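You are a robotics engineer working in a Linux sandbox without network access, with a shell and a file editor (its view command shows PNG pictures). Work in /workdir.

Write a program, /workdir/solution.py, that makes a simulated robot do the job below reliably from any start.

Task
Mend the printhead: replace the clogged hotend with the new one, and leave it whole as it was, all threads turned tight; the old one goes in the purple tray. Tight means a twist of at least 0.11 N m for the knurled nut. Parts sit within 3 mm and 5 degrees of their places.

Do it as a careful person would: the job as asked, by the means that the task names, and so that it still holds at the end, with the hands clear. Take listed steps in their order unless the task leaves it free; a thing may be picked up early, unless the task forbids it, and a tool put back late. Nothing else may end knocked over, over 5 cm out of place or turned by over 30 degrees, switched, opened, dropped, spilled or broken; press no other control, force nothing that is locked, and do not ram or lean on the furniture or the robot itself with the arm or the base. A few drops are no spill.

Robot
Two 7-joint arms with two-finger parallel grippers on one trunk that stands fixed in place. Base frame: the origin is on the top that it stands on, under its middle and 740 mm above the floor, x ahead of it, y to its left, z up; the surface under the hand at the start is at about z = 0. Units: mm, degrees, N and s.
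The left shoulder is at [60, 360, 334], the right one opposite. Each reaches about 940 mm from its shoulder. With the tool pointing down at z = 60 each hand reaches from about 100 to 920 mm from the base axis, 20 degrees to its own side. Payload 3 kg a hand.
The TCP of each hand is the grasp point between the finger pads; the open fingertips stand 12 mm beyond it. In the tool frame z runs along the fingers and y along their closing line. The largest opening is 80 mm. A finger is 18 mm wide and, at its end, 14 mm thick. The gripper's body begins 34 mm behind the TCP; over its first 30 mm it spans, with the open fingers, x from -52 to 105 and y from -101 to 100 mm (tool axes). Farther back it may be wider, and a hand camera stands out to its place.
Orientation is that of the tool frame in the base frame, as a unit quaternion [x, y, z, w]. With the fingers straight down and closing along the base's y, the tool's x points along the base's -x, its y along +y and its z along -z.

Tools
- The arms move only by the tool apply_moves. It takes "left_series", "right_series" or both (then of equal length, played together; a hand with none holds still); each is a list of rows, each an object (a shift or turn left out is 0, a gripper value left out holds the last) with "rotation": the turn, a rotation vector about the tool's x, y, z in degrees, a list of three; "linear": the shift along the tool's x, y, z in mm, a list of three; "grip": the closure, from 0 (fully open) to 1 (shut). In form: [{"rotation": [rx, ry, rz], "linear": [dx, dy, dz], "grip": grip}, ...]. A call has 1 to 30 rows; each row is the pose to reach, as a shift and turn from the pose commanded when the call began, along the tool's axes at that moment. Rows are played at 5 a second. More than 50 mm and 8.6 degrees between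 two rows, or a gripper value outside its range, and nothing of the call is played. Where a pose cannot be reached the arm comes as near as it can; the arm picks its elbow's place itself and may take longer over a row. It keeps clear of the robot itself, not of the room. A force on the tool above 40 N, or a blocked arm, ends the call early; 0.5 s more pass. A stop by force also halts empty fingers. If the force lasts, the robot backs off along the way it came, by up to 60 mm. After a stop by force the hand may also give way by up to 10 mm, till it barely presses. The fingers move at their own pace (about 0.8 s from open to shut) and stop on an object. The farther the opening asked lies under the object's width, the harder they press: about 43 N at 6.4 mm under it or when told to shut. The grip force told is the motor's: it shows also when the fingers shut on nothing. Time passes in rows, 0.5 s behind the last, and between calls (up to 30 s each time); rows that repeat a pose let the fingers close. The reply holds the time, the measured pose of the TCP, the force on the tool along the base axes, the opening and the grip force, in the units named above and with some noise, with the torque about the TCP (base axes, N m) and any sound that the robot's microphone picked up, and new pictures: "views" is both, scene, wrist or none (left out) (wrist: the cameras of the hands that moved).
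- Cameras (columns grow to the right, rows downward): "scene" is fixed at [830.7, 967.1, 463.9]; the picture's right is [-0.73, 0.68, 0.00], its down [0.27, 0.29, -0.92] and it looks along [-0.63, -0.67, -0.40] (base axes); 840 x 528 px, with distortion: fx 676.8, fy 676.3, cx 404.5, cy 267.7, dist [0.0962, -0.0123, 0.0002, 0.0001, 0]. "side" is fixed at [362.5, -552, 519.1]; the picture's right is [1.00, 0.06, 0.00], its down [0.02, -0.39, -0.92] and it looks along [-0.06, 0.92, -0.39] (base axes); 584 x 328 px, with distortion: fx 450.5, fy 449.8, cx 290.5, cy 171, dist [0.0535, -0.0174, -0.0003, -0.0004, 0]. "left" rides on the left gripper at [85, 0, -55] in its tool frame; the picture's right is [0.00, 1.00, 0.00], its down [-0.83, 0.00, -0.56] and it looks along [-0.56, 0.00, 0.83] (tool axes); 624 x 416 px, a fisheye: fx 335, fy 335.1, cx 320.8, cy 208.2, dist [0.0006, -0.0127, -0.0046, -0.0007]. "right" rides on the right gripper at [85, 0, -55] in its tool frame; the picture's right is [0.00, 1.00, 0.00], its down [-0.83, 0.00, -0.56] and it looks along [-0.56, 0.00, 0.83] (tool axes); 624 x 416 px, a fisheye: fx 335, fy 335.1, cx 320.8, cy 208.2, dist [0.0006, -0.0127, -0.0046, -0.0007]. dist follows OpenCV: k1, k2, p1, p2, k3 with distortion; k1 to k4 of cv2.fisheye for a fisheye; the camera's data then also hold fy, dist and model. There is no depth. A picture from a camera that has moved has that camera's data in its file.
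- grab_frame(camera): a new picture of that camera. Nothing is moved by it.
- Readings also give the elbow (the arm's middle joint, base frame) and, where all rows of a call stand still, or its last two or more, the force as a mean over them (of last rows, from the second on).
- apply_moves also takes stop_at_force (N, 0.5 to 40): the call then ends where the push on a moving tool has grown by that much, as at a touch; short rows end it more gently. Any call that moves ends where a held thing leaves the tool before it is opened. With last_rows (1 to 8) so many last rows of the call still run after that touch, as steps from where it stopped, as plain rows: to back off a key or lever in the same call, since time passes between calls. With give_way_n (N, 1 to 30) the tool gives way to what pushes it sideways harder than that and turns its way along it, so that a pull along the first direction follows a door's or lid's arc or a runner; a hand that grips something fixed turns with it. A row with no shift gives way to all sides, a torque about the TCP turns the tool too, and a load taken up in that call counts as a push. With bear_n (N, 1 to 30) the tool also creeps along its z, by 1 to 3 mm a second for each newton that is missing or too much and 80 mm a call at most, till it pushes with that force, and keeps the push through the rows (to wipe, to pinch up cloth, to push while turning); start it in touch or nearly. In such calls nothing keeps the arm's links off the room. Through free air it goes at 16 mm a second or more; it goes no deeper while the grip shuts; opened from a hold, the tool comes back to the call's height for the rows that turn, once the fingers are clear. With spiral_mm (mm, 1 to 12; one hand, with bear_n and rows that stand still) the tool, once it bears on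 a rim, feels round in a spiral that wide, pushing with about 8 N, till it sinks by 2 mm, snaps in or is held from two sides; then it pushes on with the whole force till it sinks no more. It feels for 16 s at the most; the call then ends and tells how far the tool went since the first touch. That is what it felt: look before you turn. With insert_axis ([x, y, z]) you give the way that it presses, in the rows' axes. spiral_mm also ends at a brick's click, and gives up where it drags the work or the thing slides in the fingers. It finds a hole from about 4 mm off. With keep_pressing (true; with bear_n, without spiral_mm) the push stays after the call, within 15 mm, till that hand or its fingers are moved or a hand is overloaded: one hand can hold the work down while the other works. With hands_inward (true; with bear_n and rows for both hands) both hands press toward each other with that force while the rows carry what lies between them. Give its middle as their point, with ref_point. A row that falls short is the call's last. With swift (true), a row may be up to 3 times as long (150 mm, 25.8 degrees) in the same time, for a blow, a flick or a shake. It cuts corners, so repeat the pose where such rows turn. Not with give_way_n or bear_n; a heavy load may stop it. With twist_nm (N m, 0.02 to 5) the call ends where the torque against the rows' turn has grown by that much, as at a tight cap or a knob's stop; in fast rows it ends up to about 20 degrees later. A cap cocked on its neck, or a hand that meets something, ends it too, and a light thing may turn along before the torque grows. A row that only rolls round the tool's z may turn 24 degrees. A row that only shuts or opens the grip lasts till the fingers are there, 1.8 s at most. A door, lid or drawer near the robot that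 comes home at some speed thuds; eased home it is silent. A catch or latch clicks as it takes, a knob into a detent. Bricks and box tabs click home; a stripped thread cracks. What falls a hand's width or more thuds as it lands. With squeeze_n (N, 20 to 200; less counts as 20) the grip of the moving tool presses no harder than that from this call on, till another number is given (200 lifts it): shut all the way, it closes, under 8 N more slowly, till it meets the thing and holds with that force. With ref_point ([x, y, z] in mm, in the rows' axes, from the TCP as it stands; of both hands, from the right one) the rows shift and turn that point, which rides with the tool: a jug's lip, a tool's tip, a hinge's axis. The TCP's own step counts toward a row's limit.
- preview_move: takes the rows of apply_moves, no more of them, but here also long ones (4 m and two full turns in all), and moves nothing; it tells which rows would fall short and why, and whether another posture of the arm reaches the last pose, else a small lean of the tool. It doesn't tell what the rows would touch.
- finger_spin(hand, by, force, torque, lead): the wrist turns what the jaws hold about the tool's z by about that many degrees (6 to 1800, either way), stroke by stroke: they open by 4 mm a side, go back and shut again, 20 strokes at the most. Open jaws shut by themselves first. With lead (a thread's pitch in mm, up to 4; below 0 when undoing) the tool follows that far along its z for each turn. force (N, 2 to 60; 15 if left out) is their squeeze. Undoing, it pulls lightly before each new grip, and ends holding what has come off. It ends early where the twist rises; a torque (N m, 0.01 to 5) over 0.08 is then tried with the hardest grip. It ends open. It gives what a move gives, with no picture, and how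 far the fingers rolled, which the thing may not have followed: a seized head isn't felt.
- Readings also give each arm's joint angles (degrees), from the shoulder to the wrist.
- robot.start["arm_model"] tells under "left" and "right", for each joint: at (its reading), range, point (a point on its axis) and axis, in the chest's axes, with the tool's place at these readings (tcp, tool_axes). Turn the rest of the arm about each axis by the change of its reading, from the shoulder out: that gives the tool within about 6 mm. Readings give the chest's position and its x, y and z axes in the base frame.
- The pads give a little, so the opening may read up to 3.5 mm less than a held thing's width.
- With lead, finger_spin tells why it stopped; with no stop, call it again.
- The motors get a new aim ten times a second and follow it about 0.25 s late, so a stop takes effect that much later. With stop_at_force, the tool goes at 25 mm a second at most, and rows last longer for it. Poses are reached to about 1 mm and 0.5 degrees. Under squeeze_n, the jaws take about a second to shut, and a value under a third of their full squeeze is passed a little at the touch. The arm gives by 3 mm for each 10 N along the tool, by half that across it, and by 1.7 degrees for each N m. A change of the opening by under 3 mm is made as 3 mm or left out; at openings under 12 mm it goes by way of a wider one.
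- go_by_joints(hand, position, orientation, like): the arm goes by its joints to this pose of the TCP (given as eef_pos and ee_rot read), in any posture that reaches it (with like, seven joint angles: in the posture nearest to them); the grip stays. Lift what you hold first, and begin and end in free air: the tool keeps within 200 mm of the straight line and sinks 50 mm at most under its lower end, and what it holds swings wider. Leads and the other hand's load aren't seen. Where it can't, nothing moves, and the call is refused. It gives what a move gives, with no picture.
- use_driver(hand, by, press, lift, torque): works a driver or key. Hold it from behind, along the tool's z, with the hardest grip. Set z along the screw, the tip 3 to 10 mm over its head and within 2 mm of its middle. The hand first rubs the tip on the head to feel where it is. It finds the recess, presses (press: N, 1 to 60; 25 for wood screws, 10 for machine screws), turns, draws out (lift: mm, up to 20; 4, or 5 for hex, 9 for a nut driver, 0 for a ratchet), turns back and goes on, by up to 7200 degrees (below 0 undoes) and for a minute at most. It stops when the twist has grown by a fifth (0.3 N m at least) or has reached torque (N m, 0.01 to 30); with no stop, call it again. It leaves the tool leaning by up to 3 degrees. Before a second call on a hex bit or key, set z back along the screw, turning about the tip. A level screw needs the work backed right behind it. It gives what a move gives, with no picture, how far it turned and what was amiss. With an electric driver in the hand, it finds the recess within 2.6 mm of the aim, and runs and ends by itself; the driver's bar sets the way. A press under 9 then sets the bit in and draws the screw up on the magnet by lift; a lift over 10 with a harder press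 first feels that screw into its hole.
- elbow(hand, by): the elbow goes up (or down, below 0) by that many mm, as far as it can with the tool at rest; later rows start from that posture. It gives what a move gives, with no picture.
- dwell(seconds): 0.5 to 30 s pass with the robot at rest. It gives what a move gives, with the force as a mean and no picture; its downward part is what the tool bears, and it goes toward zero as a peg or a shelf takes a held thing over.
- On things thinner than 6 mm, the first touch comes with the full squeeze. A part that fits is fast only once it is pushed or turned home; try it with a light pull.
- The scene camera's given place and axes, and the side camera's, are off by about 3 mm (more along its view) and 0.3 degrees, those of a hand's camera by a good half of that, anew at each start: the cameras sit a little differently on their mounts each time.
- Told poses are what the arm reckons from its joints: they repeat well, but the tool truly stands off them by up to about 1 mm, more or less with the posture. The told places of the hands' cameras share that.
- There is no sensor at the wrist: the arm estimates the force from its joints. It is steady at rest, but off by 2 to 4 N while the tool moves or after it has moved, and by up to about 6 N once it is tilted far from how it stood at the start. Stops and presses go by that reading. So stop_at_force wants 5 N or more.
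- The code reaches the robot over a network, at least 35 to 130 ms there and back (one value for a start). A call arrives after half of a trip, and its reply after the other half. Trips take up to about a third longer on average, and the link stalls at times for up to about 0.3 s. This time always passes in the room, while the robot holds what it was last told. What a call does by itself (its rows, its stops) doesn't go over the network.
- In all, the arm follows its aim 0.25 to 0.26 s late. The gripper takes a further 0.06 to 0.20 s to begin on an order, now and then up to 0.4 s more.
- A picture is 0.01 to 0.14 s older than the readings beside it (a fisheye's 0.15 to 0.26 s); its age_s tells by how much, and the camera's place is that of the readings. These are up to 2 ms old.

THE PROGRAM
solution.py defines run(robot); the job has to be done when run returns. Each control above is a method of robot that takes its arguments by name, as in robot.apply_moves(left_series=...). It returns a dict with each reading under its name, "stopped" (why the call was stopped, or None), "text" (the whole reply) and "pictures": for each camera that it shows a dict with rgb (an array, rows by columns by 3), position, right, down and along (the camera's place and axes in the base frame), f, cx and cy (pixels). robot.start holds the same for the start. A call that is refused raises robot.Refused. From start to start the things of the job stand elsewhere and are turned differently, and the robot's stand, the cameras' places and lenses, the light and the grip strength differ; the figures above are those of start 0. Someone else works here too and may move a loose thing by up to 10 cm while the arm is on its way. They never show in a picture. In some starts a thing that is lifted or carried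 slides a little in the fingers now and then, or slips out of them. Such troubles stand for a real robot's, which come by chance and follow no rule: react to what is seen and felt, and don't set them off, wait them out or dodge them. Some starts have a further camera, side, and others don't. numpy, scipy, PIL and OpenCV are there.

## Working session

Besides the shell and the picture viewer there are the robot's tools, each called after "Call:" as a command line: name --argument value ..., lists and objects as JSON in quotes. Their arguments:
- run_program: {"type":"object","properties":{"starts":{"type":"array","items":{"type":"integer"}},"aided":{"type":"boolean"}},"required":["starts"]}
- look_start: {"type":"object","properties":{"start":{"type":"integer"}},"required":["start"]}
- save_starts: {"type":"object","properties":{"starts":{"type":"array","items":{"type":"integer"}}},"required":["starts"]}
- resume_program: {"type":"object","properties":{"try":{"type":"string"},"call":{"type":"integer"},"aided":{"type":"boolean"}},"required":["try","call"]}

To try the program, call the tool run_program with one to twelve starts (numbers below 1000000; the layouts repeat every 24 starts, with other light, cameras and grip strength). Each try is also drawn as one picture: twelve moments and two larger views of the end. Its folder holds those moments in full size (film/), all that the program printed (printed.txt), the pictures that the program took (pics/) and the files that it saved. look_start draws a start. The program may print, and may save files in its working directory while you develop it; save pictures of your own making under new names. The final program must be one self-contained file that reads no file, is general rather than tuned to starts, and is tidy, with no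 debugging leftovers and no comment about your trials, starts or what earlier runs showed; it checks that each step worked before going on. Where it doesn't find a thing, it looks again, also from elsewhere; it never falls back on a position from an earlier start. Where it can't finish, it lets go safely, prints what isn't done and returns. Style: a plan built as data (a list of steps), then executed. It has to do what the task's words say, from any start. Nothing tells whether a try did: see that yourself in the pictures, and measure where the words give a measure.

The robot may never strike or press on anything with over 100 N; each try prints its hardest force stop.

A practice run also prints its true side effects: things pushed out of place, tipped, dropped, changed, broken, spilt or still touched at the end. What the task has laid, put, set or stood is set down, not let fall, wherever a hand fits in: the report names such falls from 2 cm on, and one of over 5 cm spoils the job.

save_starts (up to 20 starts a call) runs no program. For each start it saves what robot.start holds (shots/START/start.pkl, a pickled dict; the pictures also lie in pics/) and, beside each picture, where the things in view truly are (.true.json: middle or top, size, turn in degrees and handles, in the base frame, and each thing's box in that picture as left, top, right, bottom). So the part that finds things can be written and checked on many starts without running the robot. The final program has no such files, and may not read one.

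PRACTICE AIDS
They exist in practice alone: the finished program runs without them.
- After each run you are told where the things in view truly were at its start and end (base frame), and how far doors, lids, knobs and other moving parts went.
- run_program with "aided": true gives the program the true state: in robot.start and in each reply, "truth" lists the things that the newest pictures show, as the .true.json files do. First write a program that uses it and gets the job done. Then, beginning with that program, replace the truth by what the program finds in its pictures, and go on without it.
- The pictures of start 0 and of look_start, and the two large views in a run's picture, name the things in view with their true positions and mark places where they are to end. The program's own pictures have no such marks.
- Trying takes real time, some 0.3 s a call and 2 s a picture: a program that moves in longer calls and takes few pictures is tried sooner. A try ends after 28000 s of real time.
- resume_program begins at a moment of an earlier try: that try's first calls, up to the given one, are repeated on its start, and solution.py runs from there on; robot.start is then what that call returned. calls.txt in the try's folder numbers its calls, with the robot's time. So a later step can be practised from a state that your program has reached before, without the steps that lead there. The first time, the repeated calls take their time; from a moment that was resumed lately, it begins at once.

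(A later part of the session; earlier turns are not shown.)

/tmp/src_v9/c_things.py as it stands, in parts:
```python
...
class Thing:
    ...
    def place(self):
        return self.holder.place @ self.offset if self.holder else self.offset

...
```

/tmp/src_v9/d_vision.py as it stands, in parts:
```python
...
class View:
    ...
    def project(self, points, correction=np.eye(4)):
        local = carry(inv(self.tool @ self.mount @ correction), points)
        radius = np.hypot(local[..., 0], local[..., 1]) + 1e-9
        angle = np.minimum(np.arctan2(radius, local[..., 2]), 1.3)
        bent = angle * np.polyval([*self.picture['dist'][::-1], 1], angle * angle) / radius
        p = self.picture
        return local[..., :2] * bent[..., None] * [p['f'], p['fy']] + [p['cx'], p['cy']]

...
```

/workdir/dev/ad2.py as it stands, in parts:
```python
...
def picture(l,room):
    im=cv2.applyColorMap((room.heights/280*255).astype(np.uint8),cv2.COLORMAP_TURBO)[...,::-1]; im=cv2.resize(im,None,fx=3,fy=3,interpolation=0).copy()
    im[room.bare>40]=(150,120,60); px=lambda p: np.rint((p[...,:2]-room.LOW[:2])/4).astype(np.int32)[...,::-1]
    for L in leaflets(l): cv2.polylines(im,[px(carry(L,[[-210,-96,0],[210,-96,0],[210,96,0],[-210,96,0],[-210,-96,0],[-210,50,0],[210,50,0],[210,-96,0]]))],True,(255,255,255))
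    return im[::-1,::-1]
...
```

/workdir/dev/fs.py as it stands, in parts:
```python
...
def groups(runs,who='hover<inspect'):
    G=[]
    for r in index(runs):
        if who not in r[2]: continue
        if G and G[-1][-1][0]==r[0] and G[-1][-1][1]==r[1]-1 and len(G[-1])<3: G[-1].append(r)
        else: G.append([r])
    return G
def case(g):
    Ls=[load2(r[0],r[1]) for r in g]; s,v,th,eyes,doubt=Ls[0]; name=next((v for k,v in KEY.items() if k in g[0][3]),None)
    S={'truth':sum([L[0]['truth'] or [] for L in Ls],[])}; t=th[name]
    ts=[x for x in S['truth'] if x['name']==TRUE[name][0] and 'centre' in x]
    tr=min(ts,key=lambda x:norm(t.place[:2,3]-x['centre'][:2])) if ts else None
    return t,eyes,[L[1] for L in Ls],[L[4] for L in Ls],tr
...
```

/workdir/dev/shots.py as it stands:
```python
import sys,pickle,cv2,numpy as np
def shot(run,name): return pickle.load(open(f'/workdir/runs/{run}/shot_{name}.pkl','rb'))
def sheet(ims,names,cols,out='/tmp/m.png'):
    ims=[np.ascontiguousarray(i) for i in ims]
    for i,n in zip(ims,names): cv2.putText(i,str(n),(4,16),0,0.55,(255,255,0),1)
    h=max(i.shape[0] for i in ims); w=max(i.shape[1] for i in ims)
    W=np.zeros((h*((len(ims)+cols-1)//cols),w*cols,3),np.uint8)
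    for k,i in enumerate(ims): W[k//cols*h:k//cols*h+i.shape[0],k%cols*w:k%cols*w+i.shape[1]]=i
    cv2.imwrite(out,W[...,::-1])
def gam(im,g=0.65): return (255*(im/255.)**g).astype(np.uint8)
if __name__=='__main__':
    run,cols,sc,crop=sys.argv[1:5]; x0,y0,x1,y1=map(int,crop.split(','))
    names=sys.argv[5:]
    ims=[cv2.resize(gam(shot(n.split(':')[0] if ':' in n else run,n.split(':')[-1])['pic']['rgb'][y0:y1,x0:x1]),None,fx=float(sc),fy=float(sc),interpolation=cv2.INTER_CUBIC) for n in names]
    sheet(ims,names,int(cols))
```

```bash
cd /workdir/dev; cat fs.py; echo ------; cat harness.py; echo -----; cat drops.py; echo ----; cat lib.py | head -80
```

```text
"""fallen-thing test set: close views with the truth"""
from ts import *
KEY={'front nut':'front nut','rear nut':'rear nut','grille':'grille','the fan':'fan','shroud':'shroud','duct':'duct','clamp':'clamp','clogged':'old hotend','new hotend':'new hotend'}
def groups(runs,who='hover<inspect'):
    G=[]
    for r in index(runs):
        if who not in r[2]: continue
        if G and G[-1][-1][0]==r[0] and G[-1][-1][1]==r[1]-1 and len(G[-1])<3: G[-1].append(r)
        else: G.append([r])
    return G
def case(g):
    Ls=[load2(r[0],r[1]) for r in g]; s,v,th,eyes,doubt=Ls[0]; name=next((v for k,v in KEY.items() if k in g[0][3]),None)
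    S={'truth':sum([L[0]['truth'] or [] for L in Ls],[])}; t=th[name]
    ts=[x for x in S['truth'] if x['name']==TRUE[name][0] and 'centre' in x]
    tr=min(ts,key=lambda x:norm(t.place[:2,3]-x['centre'][:2])) if ts else None
    return t,eyes,[L[1] for L in Ls],[L[4] for L in Ls],tr
def load2(run,n):
    s=shot(run,n); s['truth']=s['truth'] or [dict(name='')]
    th=make_things(); eyes=Eyes(th); st=s['state']; T=np.eye(4); T[:3,:3]=s['R']; T[:3,3]=s['p']; by={**th,None:None,'left':FakeArm('left',T),'right':FakeArm('right',T)}
    for k,(h,o,l,*more) in st['things'].items(): t=th[k]; t.holder,t.offset,t.lost=by[h],o,l or o is None; t.sure=not t.lost; t.fallen=more[0]; t.lay(t.sides[(more[1] or [0])[0]])
    eyes.table=st['table']; doubt=3. if np.allclose(s['mount'],CAMERA) else .5
    return s,view(s,s['mount']),th,eyes,doubt
if __name__=='__main__':
    for g in groups('027*'):
        t,eyes,views,_,tr=case(g); d=norm(t.place[:2,3]-tr['centre'][:2]) if tr else -1
        print(g[0][0][-3:],g[0][1],len(g),t.name,'d%.0f'%d,tr and ('t%d z%.0f'%(tr['tilt'],tr['centre'][2])),end=' | ')
------


# ======== development harness
import os, pickle, time, traceback, builtins
np.set_printoptions(precision=2, suppress=True, linewidth=220)
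LOG = open('log.txt', 'a')
def log(*a): builtins.print(*a, file=LOG, flush=True)
def print(*a): log('!!!', *a); builtins.print(*a)
TRUE = {'carriage': ('head carriage', 24), 'new hotend': ('new hotend', -3.5), 'old hotend': ('clogged hotend', -3.5), 'clamp': ('neck clamp', 0), 'duct': ('cooling duct', -9),
        'shroud': ('fan shroud', 0), 'fan': ('head fan', 0), 'grille': ('fan grille', 0), 'rear nut': ('knurled nut', 0), 'front nut': ('knurled nut', 0), 'tray': ('purple tray', 0)}
class Spy:
    def __init__(s, robot):
        s.r, s.Refused, s.start, s.n, s.t, s.truth, s.job, s.pic, s.last = robot, robot.Refused, robot.start, 0, time.time(), [], None, 0, robot.start
    def __getattr__(s, name):
        def call(**k):
            t0 = time.time(); cpu = t0 - s.t
            hand = k.get('hand') or k.get('camera') or [a for a in k if a.endswith('series')][0][:-7]
            who = '<'.join([f.name for f in traceback.extract_stack()[:-1] if f.name not in ('play', '<genexpr>', 'run', 'perform', '<module>')][:-4:-1])
            try: rep = getattr(s.r, name)(**k)
            except s.Refused as e:
                log('   REFUSED', who, np.round(k.get('like', [])), str(e)[:300]); s.t = time.time(); raise
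            s.n += 1; s.t = time.time()
            if name == 'preview_move':
                if 'fall short' in rep['text']: log('   PREVIEW', who, len(k[hand + '_series']), rep['text'][:400].replace('\n', ' '))
                return rep
            arm = s.job.arms[hand == 'right']
            if name == 'grab_frame':
                s.pic += 1; s.truth = rep.get('truth') or []
                pickle.dump(dict(pic=rep['pictures'][hand], p=arm.place[:3, 3], R=arm.place[:3, :3], w=arm.opening, q=arm.joints, truth=rep.get('truth'), mount=arm.mount, state=state(s.job)), open('shot_%d.pkl' % s.pic, 'wb'))
                log('      pic', s.pic, who); return rep
            s.last = rep
            extra = [l[:200] for l in rep['text'].split('\n') if not l.startswith(('left_', 'right_', 'chest', 'clock', 'hardest', 'stops so', 'right joints', 'left joints'))]
            q = np.array(rep[hand + '_joint angles']); T = pose(*rep[hand + '_eef_pos']); T[:3, :3] = Rotation.from_quat(rep[hand + '_ee_rot']).as_matrix()
            if name == 'apply_moves': r = k[hand + '_series']; m = motion(arm.aim @ pose(*r[-1]['linear'], *r[-1]['rotation']), T); more = 'n%d e%s' % (len(r), m[:3].round(1)) + (' rot%s' % m[3:].round(1) if norm(m[3:]) > 1 else '')
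            elif name == 'go_by_joints': d = q - k['like']; more = 'e%s' % (T[:3, 3] - k['position']).round(1) + (' dq%s' % d.round() if np.abs(d).max() > 3 else '')
            else: more = ''
            log('%3d %5.1f %2.0f+%2.0fs %s %s' % (s.n, rep['clock'], cpu, s.t - t0, hand[0], who), T[:3, 3].round(1), more, 'F', np.round(rep[hand + '_contact_force']).astype(int), 'w', rep[hand + '_grip_width'], rep[hand + '_grip_force'], q.round().astype(int), *extra)
            return rep
        return call
def state(job):
    name = lambda h: None if h is None else getattr(h, 'name', None) or h.hand
    return dict(things={n: (name(t.holder), t.offset, t.lost, t.fallen, [k for k, x in enumerate(t.sides) if x is t.side], t.sure, t.origin) for n, t in job.things.items()}, table=job.eyes.table, home=job.home, team=[a.hand for a in job.team], worker=name(job.worker),
                arms={a.hand: (a.mount, a.doubt, a.aim, a.hover, name(a.load), a.awkward) for a in job.arms})
def restore(job, st, room=None):
    by = {**job.things, **{a.hand: a for a in job.arms}, None: None}
    for n, (h, o, l, *more) in st['things'].items():
        t = job.things[n]; t.holder, t.offset, t.lost = by[h], o, l
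        if more: t.fallen = more[0]; t.lay(t.sides[(more[1] or [0])[0]])
        t.sure, t.origin = more[2:4] if len(more) > 2 else (True, None)
    job.home = st.get('home')
    job.eyes.table, job.team, job.worker = st['table'], [by[h] for h in st['team']], by[st['worker']]
    for h, v in st['arms'].items(): a = by[h]; a.mount, a.doubt, a.aim, a.hover, load, a.awkward = v; a.load = by[load]
    if room: job.planner.room.bare = room[0]; job.planner.room.inland = room[2] if len(room) > 2 else ndimage.distance_transform_edt(ndimage.binary_fill_holes(cv2.morphologyEx((room[0] > 8).astype(np.uint8), cv2.MORPH_CLOSE, disc(20)))) * 4; job.planner.room.fill(room[1])
def vs_truth(thing, place):
    name, off = TRUE[thing.name]; c = carry(place, [0, off, 0])
    ts = [t for t in SPY.truth if t['name'] == name and 'centre' in t]
    if not ts: return ''
    t = min(ts, key=lambda t: norm(c[:2] - t['centre'][:2]))
    return 'true d%s dz %.1f dyaw %.1f tilt %s' % ((c[:2] - t['centre'][:2]).round(1), place[2, 3] - t['foot_top_z'][0], wrap(yaw_of(place) - t['yaw'], thing.period or 1e-9), t['tilt'])
_match, _sightings, _calibrate = Eyes.match, Eyes.sightings, Eyes.calibrate
def match(self, view, thing, guess, spans, slack, shape=None):
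    q, place = _match(self, view, thing, guess, spans, slack, shape)
    if 'identify' in [f.name for f in traceback.extract_stack()[-5:]] and traceback.extract_stack()[-2].name != 'follow_part': return q, place
    log('        match', traceback.extract_stack()[-2].name, thing.name, 'q %.2f' % q, motion(guess, place), vs_truth(thing, place)); return q, place
def sightings(self, views, thing, *a):
    out = _sightings(self, views, thing, *a); log('        sightings', thing.name, [(p[:3, 3].round().tolist(), round(yaw_of(p))) for p in out[:4]]); return out
def calibrate(self, arm, views, places):
    _calibrate(self, arm, views, places); log('        calibrated', arm.hand, motion(CAMERA, arm.mount), 'table %.2f' % self.table, vs_truth(self.head, self.head.place))
_identify = Eyes.identify
def identify(self, view, thing, doubt):
    ok = None
    try: ok = _identify(self, view, thing, doubt); return ok
    finally: log('        identified', ok, thing.name, 'side', [k for k, x in enumerate(thing.sides) if x is thing.side], 'yaw %.0f' % yaw_of(thing.place), vs_truth(thing, thing.place))
Eyes.match, Eyes.sightings, Eyes.calibrate, Eyes.identify = match, sightings, calibrate, identify
def run(robot):
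    global SPY
    SPY = Spy(robot); job = SPY.job = Job(SPY); first = 0; t0 = time.time()
    if RESUME:
        first = RESUME[1]; restore(job, pickle.load(open('../%s/state_%d.pkl' % RESUME[:2], 'rb')), pickle.load(open('../%s/room.pkl' % RESUME[0], 'rb')))
    plan = PLAN[:STOP]
    for number, step in list(enumerate(plan))[first:]:
        pickle.dump(state(job), open('state_%d.pkl' % number, 'wb')); pickle.dump((job.planner.room.bare, job.planner.room.heights, job.planner.room.inland), open('room.pkl', 'wb'))
        log('==== step', number, step[2], 'after call', SPY.n, 'clock', SPY.last['clock'], 'real %.0f' % (time.time() - t0))
        try: ok = perform(job, *step)
        except Exception: log(traceback.format_exc()); builtins.print(traceback.format_exc()[-600:]); return
        if not ok: print('FAILED at', number, step[2]); return
    pickle.dump(state(job), open('state_%d.pkl' % len(plan), 'wb'))
    if EXTRA: EXTRA(job)
    print('finished, real %.0f s, clock %.0f' % (time.time() - t0, SPY.last['clock']))
RESUME, STOP, EXTRA = None, 99, None
-----
# ---- practice only: let go of the load on the way, to exercise the recovery
RNG = np.random.default_rng(int(os.getcwd().split('start')[-1]))
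DROP = dict(left=0, skip=0, near=False)
def let_fall(arm, way):
    way = arm.place[:3, :3].T @ way; side = arm.hand + '_series'; was = arm.opening
    SPY.apply_moves(**{side: [{'linear': (way * (k + 1) / 3).tolist(), 'rotation': [0, 0, 0], 'grip': 1 - min(was + 6, 80) / 80} for k in range(3)]})
    log('>>> DROPPED', arm.load.name, 'from', arm.place[:3, 3].round(), 'way', (arm.place[:3, :3] @ way).round(), 'head at', SPY.job.head.place[:2, 3].round())
    DROP['left'] -= 1; DROP['skip'] = RNG.integers(0, 4)
    arm.read(SPY.apply_moves(**{side: [{'linear': [0, 0, 0], 'rotation': [0, 0, 0], 'grip': 1 - (was - 3) / 80}]}))
_go, _rise = Arm.go, Arm.rise
def go(self, joints):
    if self.load and self.load.seat is not None and DROP['left'] > 0:
        ends = skeleton(self.hand, np.array([self.joints, joints]))[0][:, :3, 3]; far = norm((ends[1] - ends[0])[:2]); head = SPY.job.head.place[:2, 3]
        at = [norm(end[:2] - head) < 40 for end in ends]
        if far > 60 and (DROP['skip'] <= 0 or any(at)):
            length = RNG.uniform(40, min(130, far)); share = RNG.uniform(0, 1 - length / far)
            if DROP['near'] and any(at): length = RNG.uniform(20, 60); share = RNG.uniform(0, 25) / far if at[0] else max(1 - (length + RNG.uniform(0, 40)) / far, 0)
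            if share * far < 8 or _go(self, self.joints + share * (joints - self.joints)):
                ahead = skeleton(self.hand, (self.joints + (joints - self.joints) * min(length / (far * (1 - share)), 1))[None])[0][0][:3, 3]
                let_fall(self, np.clip((ahead - self.place[:3, 3]) * [1, 1, 0], -100, 100))
        DROP['skip'] -= far > 60
    return _go(self, joints)
def rise(self):
    if self.load and self.load.seat is not None and DROP['left'] > 0 and self.hover > self.aim[2, 3] + 15 and RNG.random() < (.5 if DROP['near'] else .1):
        self.move(raised(self.aim, (self.hover - self.aim[2, 3]) * RNG.uniform(.4, .8)), 25); let_fall(self, np.array([0, 0, 15.]))
    _rise(self)
Arm.go, Arm.rise = go, rise
_perform = perform
def perform(job, step, name, words):
    DROP.update(left=(name != 'carriage') * (1 + (name == 'new hotend')), skip=RNG.integers(0, 2), near=RNG.random() < .35)
    ok = _perform(job, step, name, words)
    if not ok: print('STEP FAILED', words); DROP['left'] = 0; _perform(job, Job.empty_hands, 'carriage', 'empty')
    return ok or step in (Job.undo, Job.take_off, Job.discard) and job.things[name].holder is not job.head
def EXTRA(job):
    for name in ('rear nut', 'front nut'):
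        perform(job, lambda job, nut: (job.stand_up(nut), job.bring(nut, [job.head.place @ nut.seat @ pose(rz=t) for t in range(0, 360, 30)], job.square_holds(nut, job.team)), job.set_down(nut)), name, 'carry the ' + name)
STOP = 17
----
import sys,glob,pickle,os,time; sys.path.insert(0,'/workdir/dev')
from shots import shot,sheet,gam
for _f in sorted(glob.glob('/workdir/src/[a-z]_*.py')): exec(compile(open(_f).read(),_f,'exec'))
np.set_printoptions(precision=2,suppress=True,linewidth=200)
OFF = {'head carriage': 24, 'neck clamp': 0, 'cooling duct': -9, 'clogged hotend': -3.5, 'new hotend': -3.5}
def tpose(s,name,k=0):
    c=[t for t in s['truth'] if t['name']==name][k]
    ctr=c.get('centre') or c['top']; z=c['foot_top_z'][0] if 'foot_top_z' in c else 0
    return pose(ctr[0],ctr[1],z,rz=c['yaw'])@pose(0,-OFF.get(name,0),0)
def view(s,mount=None): return View(s['pic'],s['p'],s['w'],CAMERA if mount is None else mount)
def draw(v,shape,place,sc=3,pad=25,size=None):
    px,n,_=sight(v,shape,place,[0]); off=np.arange(-2,2.1,.5); c=v.contrast(px,n,off); k=c.argmax(1)
    x0,y0=np.maximum(px.min(0)-pad,0).astype(int); x1,y1=np.minimum(px.max(0)+pad,[624,416]).astype(int)
    if size: sc=min(size/(x1-x0),size/(y1-y0))
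    im=cv2.resize(gam(v.picture['rgb'][y0:y1,x0:x1]),None,fx=sc,fy=sc,interpolation=cv2.INTER_CUBIC)
    for (u,w),kk,cc in zip(px,k,c.max(1)):
        cv2.circle(im,(int(((u-x0+.5)*sc-.5)*8),int(((w-y0+.5)*sc-.5)*8)),11,(0,0,255) if cc<4.5 else (0,255,0) if abs(off[kk])<.6 else (255,0,0),-1,cv2.LINE_AA,3)
    return im
```

```bash
cd /workdir/dev; cat mock.py; cat all.sh; ls -t | head -20
```

```text
from r3 import *
import traceback, builtins
NAMES=('left0','right0','right1','right2','left1','left2')
class Refused(Exception): pass
def leaflet_gap(Ls,balls):
    out=np.inf
    for L in Ls:
        p=carry(inv(L),balls[...,:3]); a=np.array([-96,0.]); b=np.array([50,265.]); q=p[...,1:]
        def seg(a,b):
            t=np.clip((q-a)@(b-a)/((b-a)@(b-a)),0,1); return norm(q-a-t[...,None]*(b-a),axis=-1)
        d=np.minimum(seg(a,b),seg(np.array([96,0.]),b)); d=np.hypot(d,np.maximum(np.abs(p[...,0])-210,0))
        out=np.minimum(out,(d-balls[...,3]).min())
    return out
def lie(t,side): return side.shape.solids[0].frame@inv(t.upright.shape.solids[0].frame)
def sided(t,side,P):
    spins=[0] if t.period==360 else range(0,360,t.period or 5)
    return max((P@pose(rz=a)@inv(lie(t,side)) for a in spins),key=lambda S:S[2,2])
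def settle(t,P):
    side=max(t.sides,key=lambda side:sided(t,side,P)[2,2]); return level(sided(t,side,P),0)@lie(t,side)
class Mock:
    Refused=Refused
    def __init__(s,l,seed=0,move=0,slip=0,tip=0):
        s.tip=tip; s.aloft=np.zeros(3); s.top=0; s.slid=[]
        s.l=l; s.rng=np.random.default_rng(seed); s.move=move; s.slip=slip; s.L=leaflets(l)
        st=pickle.load(open(f'/workdir/shots/{l}/start.pkl','rb')); s.q={h:np.array(st[h+'_joint angles'],float) for h in MIRROR}
        s.T={h:skeleton(h,s.q[h][None])[0][0] for h in MIRROR}; s.w={h:80. for h in MIRROR}; s.held={h:None for h in MIRROR}
        s.th=make_things(); H,N,R=things_true(l); s.P={n:H@t.seat for n,t in s.th.items() if t.seat is not None}; s.P.update({'carriage':H,'new hotend':N,'tray':R})
        s.home=dict(s.q); s.clock=0; s.calls=0; s.pics=0; s.gap=np.inf; s.gapat=None; s.wound={'front nut':0,'rear nut':0}; s.start=s.reply(); s.swings=0; s.strokes=0; s.step=''
    def reply(s,stopped=None,text=''):
        r={'stopped':stopped,'text':text,'clock':s.clock}
        for h in MIRROR:
            r.update({h+'_eef_pos':s.T[h][:3,3].tolist(),h+'_ee_rot':Rotation.from_matrix(s.T[h][:3,:3]).as_quat().tolist(),h+'_joint angles':s.q[h].tolist(),h+'_grip_width':s.w[h],h+'_grip_force':20. if s.held[h] else 0.,h+'_contact_force':[0,0,0],h+'_moment':[0,0,0]})
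        return r
    def solve(s,h,T,q,lim=40):
        q0=q; q=q.copy(); Wt=np.array([1,1,1,4,4,4.])
        for it in range(14):
            Ts=skeleton(h,q+np.r_[np.zeros((1,7)),np.eye(7)*.01])[0]; S=inv(Ts[0])@np.r_[Ts[1:],T[None]]
            M=np.c_[S[:,:3,3],Rotation.from_matrix(S[:,:3,:3]).as_rotvec(degrees=True)]*Wt; J=M[:7].T/.01; e=M[7]
            if it>1 and norm(e)<.02: break
            pull=np.clip((s.home[h]-q)*[0,0,.5,0,0,0,0],-6,6) if it==0 else np.zeros(7)
            w=np.ones(7)
            for _ in range(3):
                Jw=J*w; d=w*(pull+Jw.T@np.linalg.solve(Jw@Jw.T+.01*np.eye(6),e-Jw@pull)); out=(q+d<LOWEST)|(q+d>HIGHEST)
                if not out.any(): break
                w[out]*=.02
            q=np.clip(q+d*min(1,15/(np.abs(d).max()+1e-9)),LOWEST,HIGHEST)
        return q if norm(e)<1 and np.abs(q-q0).max()<lim else None
    def check(s,h,Q):
        t,b=skeleton(h,Q); hb=hand_balls(s.w[h]); hs=np.tile(hb,(len(Q),1,1)); hs[...,:3]=hb[:,:3]@t[:,:3,:3].swapaxes(1,2)+t[:,None,:3,3]
        g=leaflet_gap(s.L,np.concatenate([hs,b[:,8:]],1))
        if g<s.gap: s.gap=g; s.gapat=s.step
        if g<10 and '-v' in sys.argv:
            B=np.concatenate([hs,b[:,8:]],1); G=np.array([[leaflet_gap(s.L,x[None]) for x in r] for r in B]); i,j=np.unravel_index(G.argmin(),G.shape)
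            builtins.print('      leaflet %.0f'%g,h,len(Q),i,'ball',j,B[i,j].round(),'room %.0f'%(s.job.planner.room.distance(B[i,j,:3][None])[0]-B[i,j,3]),Q[i].round(),[f.name for f in traceback.extract_stack()[-7:-2]])
    def tools(s,k): (key,rows),=[(a,b) for a,b in k.items() if a.endswith('series')]; h=key[:-7]; return h,rows,[s.T[h]@pose(*r['linear'],*r['rotation']) for r in rows]
    def preview_move(s,**k):
        h,rows,Ts=s.tools(k); q=s.q[h]
        for i,T in enumerate(Ts):
            q=s.solve(h,T,q)
            if q is None and '-v' in sys.argv: builtins.print('      preview short',h,s.q[h].round(),s.T[h][:3,3],'->',T[:3,3],Ts[-1][:3,3],[f.name for f in traceback.extract_stack()[-6:-1]])
            if q is None: return {'text':'hand would fall short: row %d'%(i+1)}
        return {'text':'every row is in reach'}
    def carry(s,h):
        if s.held[h]:
            n=s.held[h][0]; P=s.T[h]@s.held[h][1]
            if n=='carriage': s.P.update({m:P@inv(s.P[n])@Q for m,Q in s.P.items() if m not in (n,'tray') and s.onhead(Q)})
            s.P[n]=P
    def onhead(s,P): return norm((inv(s.P['carriage'])@P)[:2,3])<45
    def drop(s,h):
        n=s.held[h][0]; s.held[h]=None; P=s.P[n]; t=s.th[n]
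        if n=='carriage': return
        if s.onhead(P):
            m=motion(s.P['carriage']@t.seat,P); assert norm(m[:2])<1.5,(n,m)
            s.P[n]=s.P['carriage']@raised(t.seat,0 if t.period else min(s.wound[n],THREAD))
        else: s.P[n]=settle(t,P)
    def apply_moves(s,stop_at_force=None,**k):
        h,rows,Ts=s.tools(k); assert 1<=len(rows)<=30; s.calls+=1; s.clock+=.5
        for r,T in zip(rows,Ts):
            m=motion(s.T[h],T); assert norm(m[:3])<=50 and (norm(m[3:])<=8.6 or norm(m[3:5])<.01 and abs(m[5])<=24.001),m
            s.clock+=.2; q=s.solve(h,T,s.q[h])
            if q is None:
                if '-v' in sys.argv: builtins.print('      short',h,s.q[h].round(),s.T[h][:3,3],'->',T[:3,3],m,[f.name for f in traceback.extract_stack()[-6:-1]])
                return s.reply()
            if s.held[h] and s.held[h][0] in s.wound and s.onhead(s.P[s.held[h][0]]) and s.P[s.held[h][0]][2,3]<98:
                n=s.held[h][0]; s.wound[n]=np.clip(s.wound[n]-m[5]*PITCH/360,0,THREAD+.01)
                if s.wound[n]<THREAD and m[2]<-1 and stop_at_force: return s.reply('force',"row's line")
            if stop_at_force and s.onhead(T) and T[2,3]<(67.5 if norm((inv(s.P['carriage'])@T)[:2,3])>10 else 50) and m[2]>0: return s.reply('force',"row's line")
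            s.T[h],s.q[h]=T,q; s.carry(h); s.check(h,q[None])
            for mv in [n for n in s.P if s.move and not s.held[h] and n not in('carriage','tray') and not s.onhead(s.P[n]) and T[2,3]<75 and norm((T-s.P[n])[:2,3])<30 and m[2]>0 and s.w[h]>s.th[n].width+11 and (s.move>1 or 'hotend' in n)][:1]:
                s.move=0
                for _ in range(99):
                    P=pose(*circle(s.rng.uniform(0,360))*s.rng.uniform(50,100))@s.P[mv]@pose(rz=s.rng.uniform(-30,30))
                    if all(s.th[n].bulk.distance(carry(inv(s.P[n]),P[:3,3]+5*UP))>s.th[mv].radius+12 for n in s.P if n!=mv) and stand().distance(P[:3,3]+5*UP)>60 and leaflet_gap(s.L,np.r_[P[:3,3],60][None])>0 and s.job.planner.room.bare_radius(P[None,:3,3])>20: s.P[mv]=P; break
            if 'grip' in r:
                w=80*(1-r['grip']); assert 0<=w<=80
                if s.held[h] and w>s.w[h]+1: s.drop(h)
                if not s.held[h] and w<42<s.w[h] and norm((s.P['carriage']@s.th['carriage'].square_grasp(0)-T)[:3,3])<5: s.held[h]='carriage',inv(T)@s.P['carriage']; s.w[h]=41; s.slid.append(T[:2,3])
                if not s.held[h]:
                    c=[(t.upright.bulk.distance(carry(inv(s.P[n]),T[:3,3]+8*T[:3,2]))+.02*norm((s.P[n]-T)[:3,3]),n) for n,t in s.th.items() if t.seat is not None and (s.w[h]>t.width>w or not s.onhead(T))] or [(99,'fan')]
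                    n=min(c)[1]; t=s.th[n]; P=s.P[n]; ax=T[:3,1]; so=t.upright.bulk.solids[0]; dims=np.r_[2*(so.core+so.corner),so.top]
                    if t.period==0 and abs(P[2,2])>.9: k=0; P=P@pose(rz=np.degrees(np.arctan2(*(P[:3,:2].T@ax)[::-1])))
                    else:
                        flat=[k for k in range(3) if abs(P[2,k])<.5]; k=max(flat,key=lambda k: abs(P[:3,k]@ax)); mid=P@so.frame@[0,0,so.top/2,1]
                        d=wrap(np.degrees(np.arctan2(ax[1],ax[0])-np.arctan2(P[1,k],P[0,k])),180); P=pose(*mid[:3],rz=d)@pose(*-mid[:3])@P
                    if min(c)[0]<7 and s.w[h]>dims[k]>w: s.held[h]=n,inv(T)@P; s.w[h]=dims[k]-1-2.4*('hot' in n and k==0 and carry(inv(P),T[:3,3])[1]<-15); s.strokes+=not t.period
                    else: s.w[h]=w
        return s.reply()
    def go_by_joints(s,hand,position,orientation,like):
        like=np.array(like); T=skeleton(hand,like[None])[0][0]; s.calls+=1; s.swings+=1; s.clock+=.7+np.abs(like-s.q[hand]).max()/43
        if s.held[hand]:
            pts=skeleton(hand,np.linspace(s.q[hand],like,20))[0][:,:3,3]; dt=np.abs(like-s.q[hand]).max()/43; edge=s.job.planner.room.from_edge(pts)
            s.aloft+=dt*np.array([1,(pts[:,2]>200).mean(),(edge<50).mean()]); s.top=max(s.top,pts[:,2].max())
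            if '-v' in sys.argv and (pts[:,2].max()>200 or edge.min()<50): builtins.print('      aloft',s.held[hand][0],hand,'z %.0f edge %.0f'%(pts[:,2].max(),edge.min()),pts[0].round(),pts[-1].round(),s.q[hand].round(),like.round())
        s.check(hand,np.linspace(s.q[hand],like,40)); s.T[hand],s.q[hand]=T,like; s.home[hand]=like; s.carry(hand)
        if s.held[hand] and s.slip and not s.onhead(T) and s.rng.random()<s.slip and s.job.planner.room.bare_radius(T[None,:3,3])>40:
            n=s.held[hand][0]; s.drop(hand); s.P[n]=pose(*s.rng.normal(0,8,2))@s.P[n]; t=s.th[n]; s.P[n]=level(s.P[n],0)@pose(rz=s.rng.normal(0,20))@lie(t,t.sides[s.rng.integers(len(t.sides))*s.tip]); return s.reply('lost','lost')
        return s.reply()
    def finger_spin(s,hand,**k): s.clock+=20; return s.reply(None,'rose to the torque')
    def grab_frame(s,camera):
        s.pics+=1
        for n in NAMES:
            sh=SHOTS.setdefault((s.l,n),None) or SHOTS.__setitem__((s.l,n),shot(runof(s.l),n)) or SHOTS[s.l,n]
            if n.startswith(camera) and norm(sh['p']-s.T[camera][:3,3])<3: return {'pictures':{camera:sh['pic']}}
        C=(s.T[camera]@CAMERA)[:3,:3]; return {'pictures':{camera:dict(sh['pic'],rgb=sh['pic']['rgb'],right=C[:,0],down=C[:,1],along=C[:,2],fake=True)}}
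SHOTS={}
real_sightings=Eyes.sightings
def m_match(self,view,thing,guess,spans,slack,shape=None):
    P=sided(thing,thing.side,W.P[thing.name]); per=thing.period
    if P[2,2]<.9: return .1,guess
    P=P@pose(rz=(lambda d: d-wrap(d,per) if per else d)(yaw_of(guess)-yaw_of(P))) if abs(P[2,2])>.99 else P
    m=np.abs(motion(guess,P)); ok=(m[:3]<np.array(spans[:3])+2.5+np.array([0,0,3])).all() and m[5]<spans[5]+3 and view.shows(carry(P,[[0,0,20 if thing.radius<50 else 60]])).all()|(thing.radius>60)|bool(thing.holder)
    return (.8,P@pose(*W.rng.normal(0,.15,2))) if ok else (.1,guess)
def m_sightings(self,views,thing,middle,span,least=.33):
    if not any(v.picture.get('fake') for v in views): return real_sightings(self,views,thing,middle,span)
    P=W.P[thing.name]; px=[v.project(P[None,:3,3])[0] for v in views]
    P=level(max((sided(thing,side,P) for side in thing.sides),key=lambda S:S[2,2]),0)
    return [pose(*W.rng.normal(0,1,2))@P@pose(rz=W.rng.normal(0,3))] if any(10<u<614 and 10<v<287 for u,v in px) and np.abs(P[:2,3]-middle[:2]).max()<span else []
def m_cal(self,arm,views,places): self.head.put(W.P['carriage']); arm.doubt=.5
def m_identify(self,view,thing,doubt):
    P=W.P[thing.name]; side=max(thing.sides,key=lambda side:sided(thing,side,P)[2,2]); thing.lay(side); thing.put(level(sided(thing,side,P),0)); return True
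_learn=Room.learn
Room.learn=lambda self,views,things: None if any(v.picture.get('fake') for v in views) else _learn(self,views,things)
Eyes.match,Eyes.sightings,Eyes.calibrate,Eyes.identify=m_match,m_sightings,m_cal,m_identify
_route=Planner.route
def m_route(self,arm,goal):
    t=time.time(); way=_route(self,arm,goal)
    if '-v' in sys.argv and (way is None or len(way)>3 or time.time()-t>2): builtins.print('      route %.1fs'%(time.time()-t),arm.hand,way and len(way),arm.joints.round(),goal.round(),skeleton(arm.hand,np.array([arm.joints,goal]))[0][:,:3,3].round().tolist(),self.sweep(arm,np.array([arm.joints,goal])).round(),arm.load and arm.load.name)
    return way
Planner.route=m_route
_close=Mover.close_on
def m_close(self,arm,thing,place,width):
    try: _close(self,arm,thing,place,width)
    except Trouble: builtins.print('      close_on failed',thing.name,thing.sides.index(thing.side),width,arm.opening,motion(place,arm.aim),motion(place,W.P[thing.name])); raise
Mover.close_on=m_close
def trial(l,verbose=False,**k):
    global W
    W=Mock(l,**k); job=W.job=Job(W); out=[]; t0=time.time(); notes=[]
    import lib
    lib.print=lambda *a: notes.append(' '.join(map(str,a)))
    ok=True; tm=[]
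    for step in PLAN:
        W.step=step[2]; t=time.time(); c=W.clock; sw=W.swings
        try: ok=perform(job,*step)
        except Exception: notes.append(traceback.format_exc()[-700:]); ok=False
        tm.append(time.time()-t)
        if verbose:
            th=job.things[step[1]]; builtins.print('  %-40s %.1fs cpu %.0f sim %d swings'%(step[2],tm[-1],W.clock-c,W.swings-sw),th.place[:3,3] if th.offset is not None else '',*[(a.hand[0],a.joints.round().astype(int).tolist()) for a in job.arms if np.abs(a.joints-a.rest).max()>40])
        if not ok: break
    del lib.print
    if not ok: job.shifts=None; pickle.dump((W,job,PLAN.index(step)),open('/tmp/mk/fail_%d.pkl'%l,'wb'))
    print(l,'OK ' if ok else 'FAIL '+step[2],[a.hand for a in job.team],'sim %.0f calls %d swings %d pics %d strokes %d cpu %.0f max %.0f leaflet %.0f'%(W.clock,W.calls,W.swings,W.pics,W.strokes,time.time()-t0,max(tm),W.gap),'carried s',W.aloft.round(1),'top %.0f'%W.top,'slid',(W.slid[1]-W.slid[0]).round() if len(W.slid)>1 else '')
    for n in dict.fromkeys(notes): print('     ',n[:900],'x%d'%notes.count(n))
    return job
def reload(l):
    global W
    import __main__; __main__.Mock=Mock
    W,job,k=pickle.load(open('/tmp/mk/fail_%d.pkl'%l,'rb')); job.shifts=itertools.cycle((0,20,-12)); W.slip=0; runof(l); [SHOTS.setdefault((l,n),shot(runof(l),n)) for n in NAMES]; return W,job,PLAN[k]
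if __name__=='__main__':
    kw={a.split('=')[0]:float(a.split('=')[1]) if '.' in a else int(a.split('=')[1]) for a in sys.argv[1:] if '=' in a}
    for l in [int(a) for a in sys.argv[1:] if a.isdigit()] or range(24): trial(l,'-v' in sys.argv,**kw)
#!/bin/bash
# usage: all.sh "layouts A" "layouts B" [opts]
cd /workdir/dev; A=$1; B=$2; shift 2
export OMP_NUM_THREADS=1 OPENBLAS_NUM_THREADS=1
python3 -u mock.py $A "$@" > /tmp/a.txt 2>&1 &
python3 -u mock.py $B "$@" > /tmp/b.txt 2>&1; wait; cat /tmp/a.txt /tmp/b.txt
fs.py
sumlog.py
drops.py
ae4.py
ae3.py
ae2.py
ae1.py
ad2.py
mk4.py
mk3.py
mock.py
ad6.py
ad5.py
ad4.py
ad3.py
ad1.py
mk2.py
ac3.py
ac2.py
ac1.py
```

```bash
cd /workdir/dev; cat ts.py; python3 fs.py; echo; cat shots.py
```

```text
"""test set: saved shots with truth and the program's state"""
from lib import *
import re
TRUE = {'carriage': ('head carriage', 24), 'new hotend': ('new hotend', -3.5), 'old hotend': ('clogged hotend', -3.5), 'clamp': ('neck clamp', 0), 'duct': ('cooling duct', -9),
        'shroud': ('fan shroud', 0), 'fan': ('head fan', 0), 'grille': ('fan grille', 0), 'rear nut': ('knurled nut', 0), 'front nut': ('knurled nut', 0), 'tray': ('purple tray', 0)}
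class FakeArm:
    def __init__(s,hand,place): s.hand,s.place=hand,place
def index(runs='0[12]*'):
    out=[]
    for d in sorted(glob.glob('/workdir/runs/%s_start*'%runs)):
        if not os.path.exists(d+'/log.txt'): continue
        step=''
        for l in open(d+'/log.txt'):
            if l.startswith('===='): step=l.split(' after')[0][5:].strip()
            m=re.match(r'\s+pic (\d+) (\S+)',l)
            if m: out.append((d.split('/')[-1],int(m[1]),m[2],step))
    return out
def load(run,n):
    s=shot(run,n); th=make_things(); eyes=Eyes(th); st=s.get('state')
    if not st or not s['truth']: return None
    T=np.eye(4); T[:3,:3]=s['R']; T[:3,3]=s['p']; by={**th,None:None,'left':FakeArm('left',T),'right':FakeArm('right',T)}
    for k,(h,o,l,*more) in st['things'].items(): t=th[k]; t.holder,t.offset,t.lost=by[h],o,l or o is None; t.sure=not t.lost
    eyes.table=st['table']; doubt=3. if np.allclose(s['mount'],CAMERA) else .5
    return s,view(s,s['mount']),th,eyes,doubt
def true(s,name,near=None):
    nm,off=TRUE[name]; ts=[t for t in s['truth'] if t['name']==nm and 'centre' in t]
    if not ts: return None
    t=min(ts,key=lambda t:0 if near is None else norm(near[:2,3]-t['centre'][:2]))
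    return pose(*t['centre'][:2],t['foot_top_z'][0],rz=t['yaw'])@pose(0,-off),t['tilt']
if __name__=='__main__':
    from collections import Counter
    I=index(); print(len(I),Counter(r[:3] for r,*_ in I)); print(Counter(w for _,_,w,_ in I).most_common(30))
313 15 1 front nut d2 t0 z102 | 313 21 1 rear nut d1 t0 z6 | 313 26 1 grille d-1 None | 313 31 1 fan d-1 None | 313 36 1 shroud d2 t0 z5 | 313 41 1 duct d9 t0 z52 | 313 50 1 clamp d1 t0 z7 | 313 55 3 old hotend d5 t153 z53 | 313 61 3 old hotend d7 t85 z51 | 313 64 1 old hotend d15 t85 z11 | 313 72 1 new hotend d4 t0 z11 | 313 78 1 new hotend d3 t0 z11 | 313 89 1 clamp d2 t0 z7 | 313 93 1 duct d10 t0 z7 | 313 98 1 duct d9 t0 z7 | 313 106 1 shroud d-1 None | 313 120 1 fan d-1 None | 313 127 1 grille d-1 None | 313 132 3 grille d1 t167 z12 | 313 141 3 grille d159 t167 z12 | 313 150 3 grille d158 t167 z12 | 313 165 1 grille d201 t167 z12 | 320 19 1 rear nut d1 t180 z6 | 320 24 2 grille d2 t164 z11 | 320 30 1 fan d16 t0 z77 | 320 36 3 shroud d1 t168 z13 | 320 42 3 shroud d42 t168 z13 | 320 48 3 shroud d42 t168 z13 | 320 60 3 shroud d41 t168 z13 | 320 72 3 shroud d42 t168 z13 | 320 84 3 shroud d43 t168 z13 | 320 96 3 shroud d42 t168 z13 | 320 106 1 duct d9 t180 z7 | 320 111 3 clamp d1 t156 z69 | 320 114 1 clamp d-1 None | 320 119 3 old hotend d-1 None | 320 122 1 old hotend d-1 None | 320 130 3 new hotend d-1 None | 320 136 3 new hotend d-1 None | 320 157 3 new hotend d-1 None | 320 169 3 new hotend d-1 None | 320 190 3 new hotend d-1 None | 322 15 1 front nut d1 t0 z102 | 322 24 3 rear nut d160 t0 z6 | 322 30 2 rear nut d149 t0 z6 | 322 36 1 grille d3 t0 z88 | 322 42 1 fan d1 t180 z8 | 322 47 1 shroud d1 t0 z64 | 322 56 1 duct d2 t180 z7 | 322 61 1 clamp d1 t0 z52 | 322 67 1 old hotend d6 t0 z11 | 322 75 1 new hotend d5 t0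 z11 | 322 81 1 new hotend d3 t92 z11 | 322 84 1 new hotend d4 t0 z11 | 322 89 1 clamp d1 t0 z7 | 322 94 1 clamp d3 t0 z7 | 322 103 3 clamp d25 t10 z66 | 322 112 3 clamp d26 t10 z66 | 322 127 1 clamp d2 t90 z6 | 322 129 1 clamp d3 t0 z7 | 322 137 1 duct d8 t180 z7 | 322 142 1 duct d8 t180 z7 | 322 147 1 duct d-1 None | 322 159 1 duct d1 t180 z7 | 322 170 1 duct d2 t90 z15 | 322 181 1 duct d3 t90 z15 | 325 15 1 front nut d1 t0 z102 | 325 21 3 rear nut d-1 None | 325 27 3 rear nut d-1 None | 325 33 3 rear nut d-1 None | 325 47 2 rear nut d-1 None | 325 53 1 grille d-1 None | 325 61 3 fan d-1 None | 325 70 3 fan d-1 None | 325 85 2 fan d-1 None | 325 94 1 shroud d-1 None | 325 99 3 duct d-1 None | 325 105 3 duct d-1 None | 325 126 3 duct d-1 None | 325 138 3 duct d-1 None | 325 159 3 duct d-1 None | 
import sys,pickle,cv2,numpy as np
def shot(run,name): return pickle.load(open(f'/workdir/runs/{run}/shot_{name}.pkl','rb'))
def sheet(ims,names,cols,out='/tmp/m.png'):
    ims=[np.ascontiguousarray(i) for i in ims]
    for i,n in zip(ims,names): cv2.putText(i,str(n),(4,16),0,0.55,(255,255,0),1)
    h=max(i.shape[0] for i in ims); w=max(i.shape[1] for i in ims)
    W=np.zeros((h*((len(ims)+cols-1)//cols),w*cols,3),np.uint8)
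    for k,i in enumerate(ims): W[k//cols*h:k//cols*h+i.shape[0],k%cols*w:k%cols*w+i.shape[1]]=i
    cv2.imwrite(out,W[...,::-1])
def gam(im,g=0.65): return (255*(im/255.)**g).astype(np.uint8)
if __name__=='__main__':
    run,cols,sc,crop=sys.argv[1:5]; x0,y0,x1,y1=map(int,crop.split(','))
    names=sys.argv[5:]
    ims=[cv2.resize(gam(shot(n.split(':')[0] if ':' in n else run,n.split(':')[-1])['pic']['rgb'][y0:y1,x0:x1]),None,fx=float(sc),fy=float(sc),interpolation=cv2.INTER_CUBIC) for n in names]
    sheet(ims,names,int(cols))
```

```bash
cd /workdir/dev; cat > af1.py <<'EOF'
from fs import *
want=[tuple(a.split(':')) for a in sys.argv[1:]]
ims=[];names=[]
for g in groups('027*'):
    if (g[0][0][-3:],str(g[0][1])) not in want: continue
    t,eyes,views,_,tr=case(g)
    for k,v in enumerate(views):
        c=np.array(tr['centre']) if tr else t.place[:3,3]
        u,w=v.project(c[None])[0].astype(int); im=cv2.copyMakeBorder(v.picture['rgb'],110,110,110,110,0)[w+20:w+200,u+20:u+200]
        ims.append(cv2.resize(gam(im),None,fx=1.6,fy=1.6,interpolation=cv2.INTER_CUBIC)); names.append('%s:%d'%(g[0][0][-3:],g[0][1]+k))
sheet(ims,names,5)
EOF
python3 af1.py 322:42 313:120 313:31 320:106 322:56 322:137 322:159 322:170 322:181 322:127 313:132 320:24 320:36 320:111 313:55 322:103
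```

```text
(no output)
```

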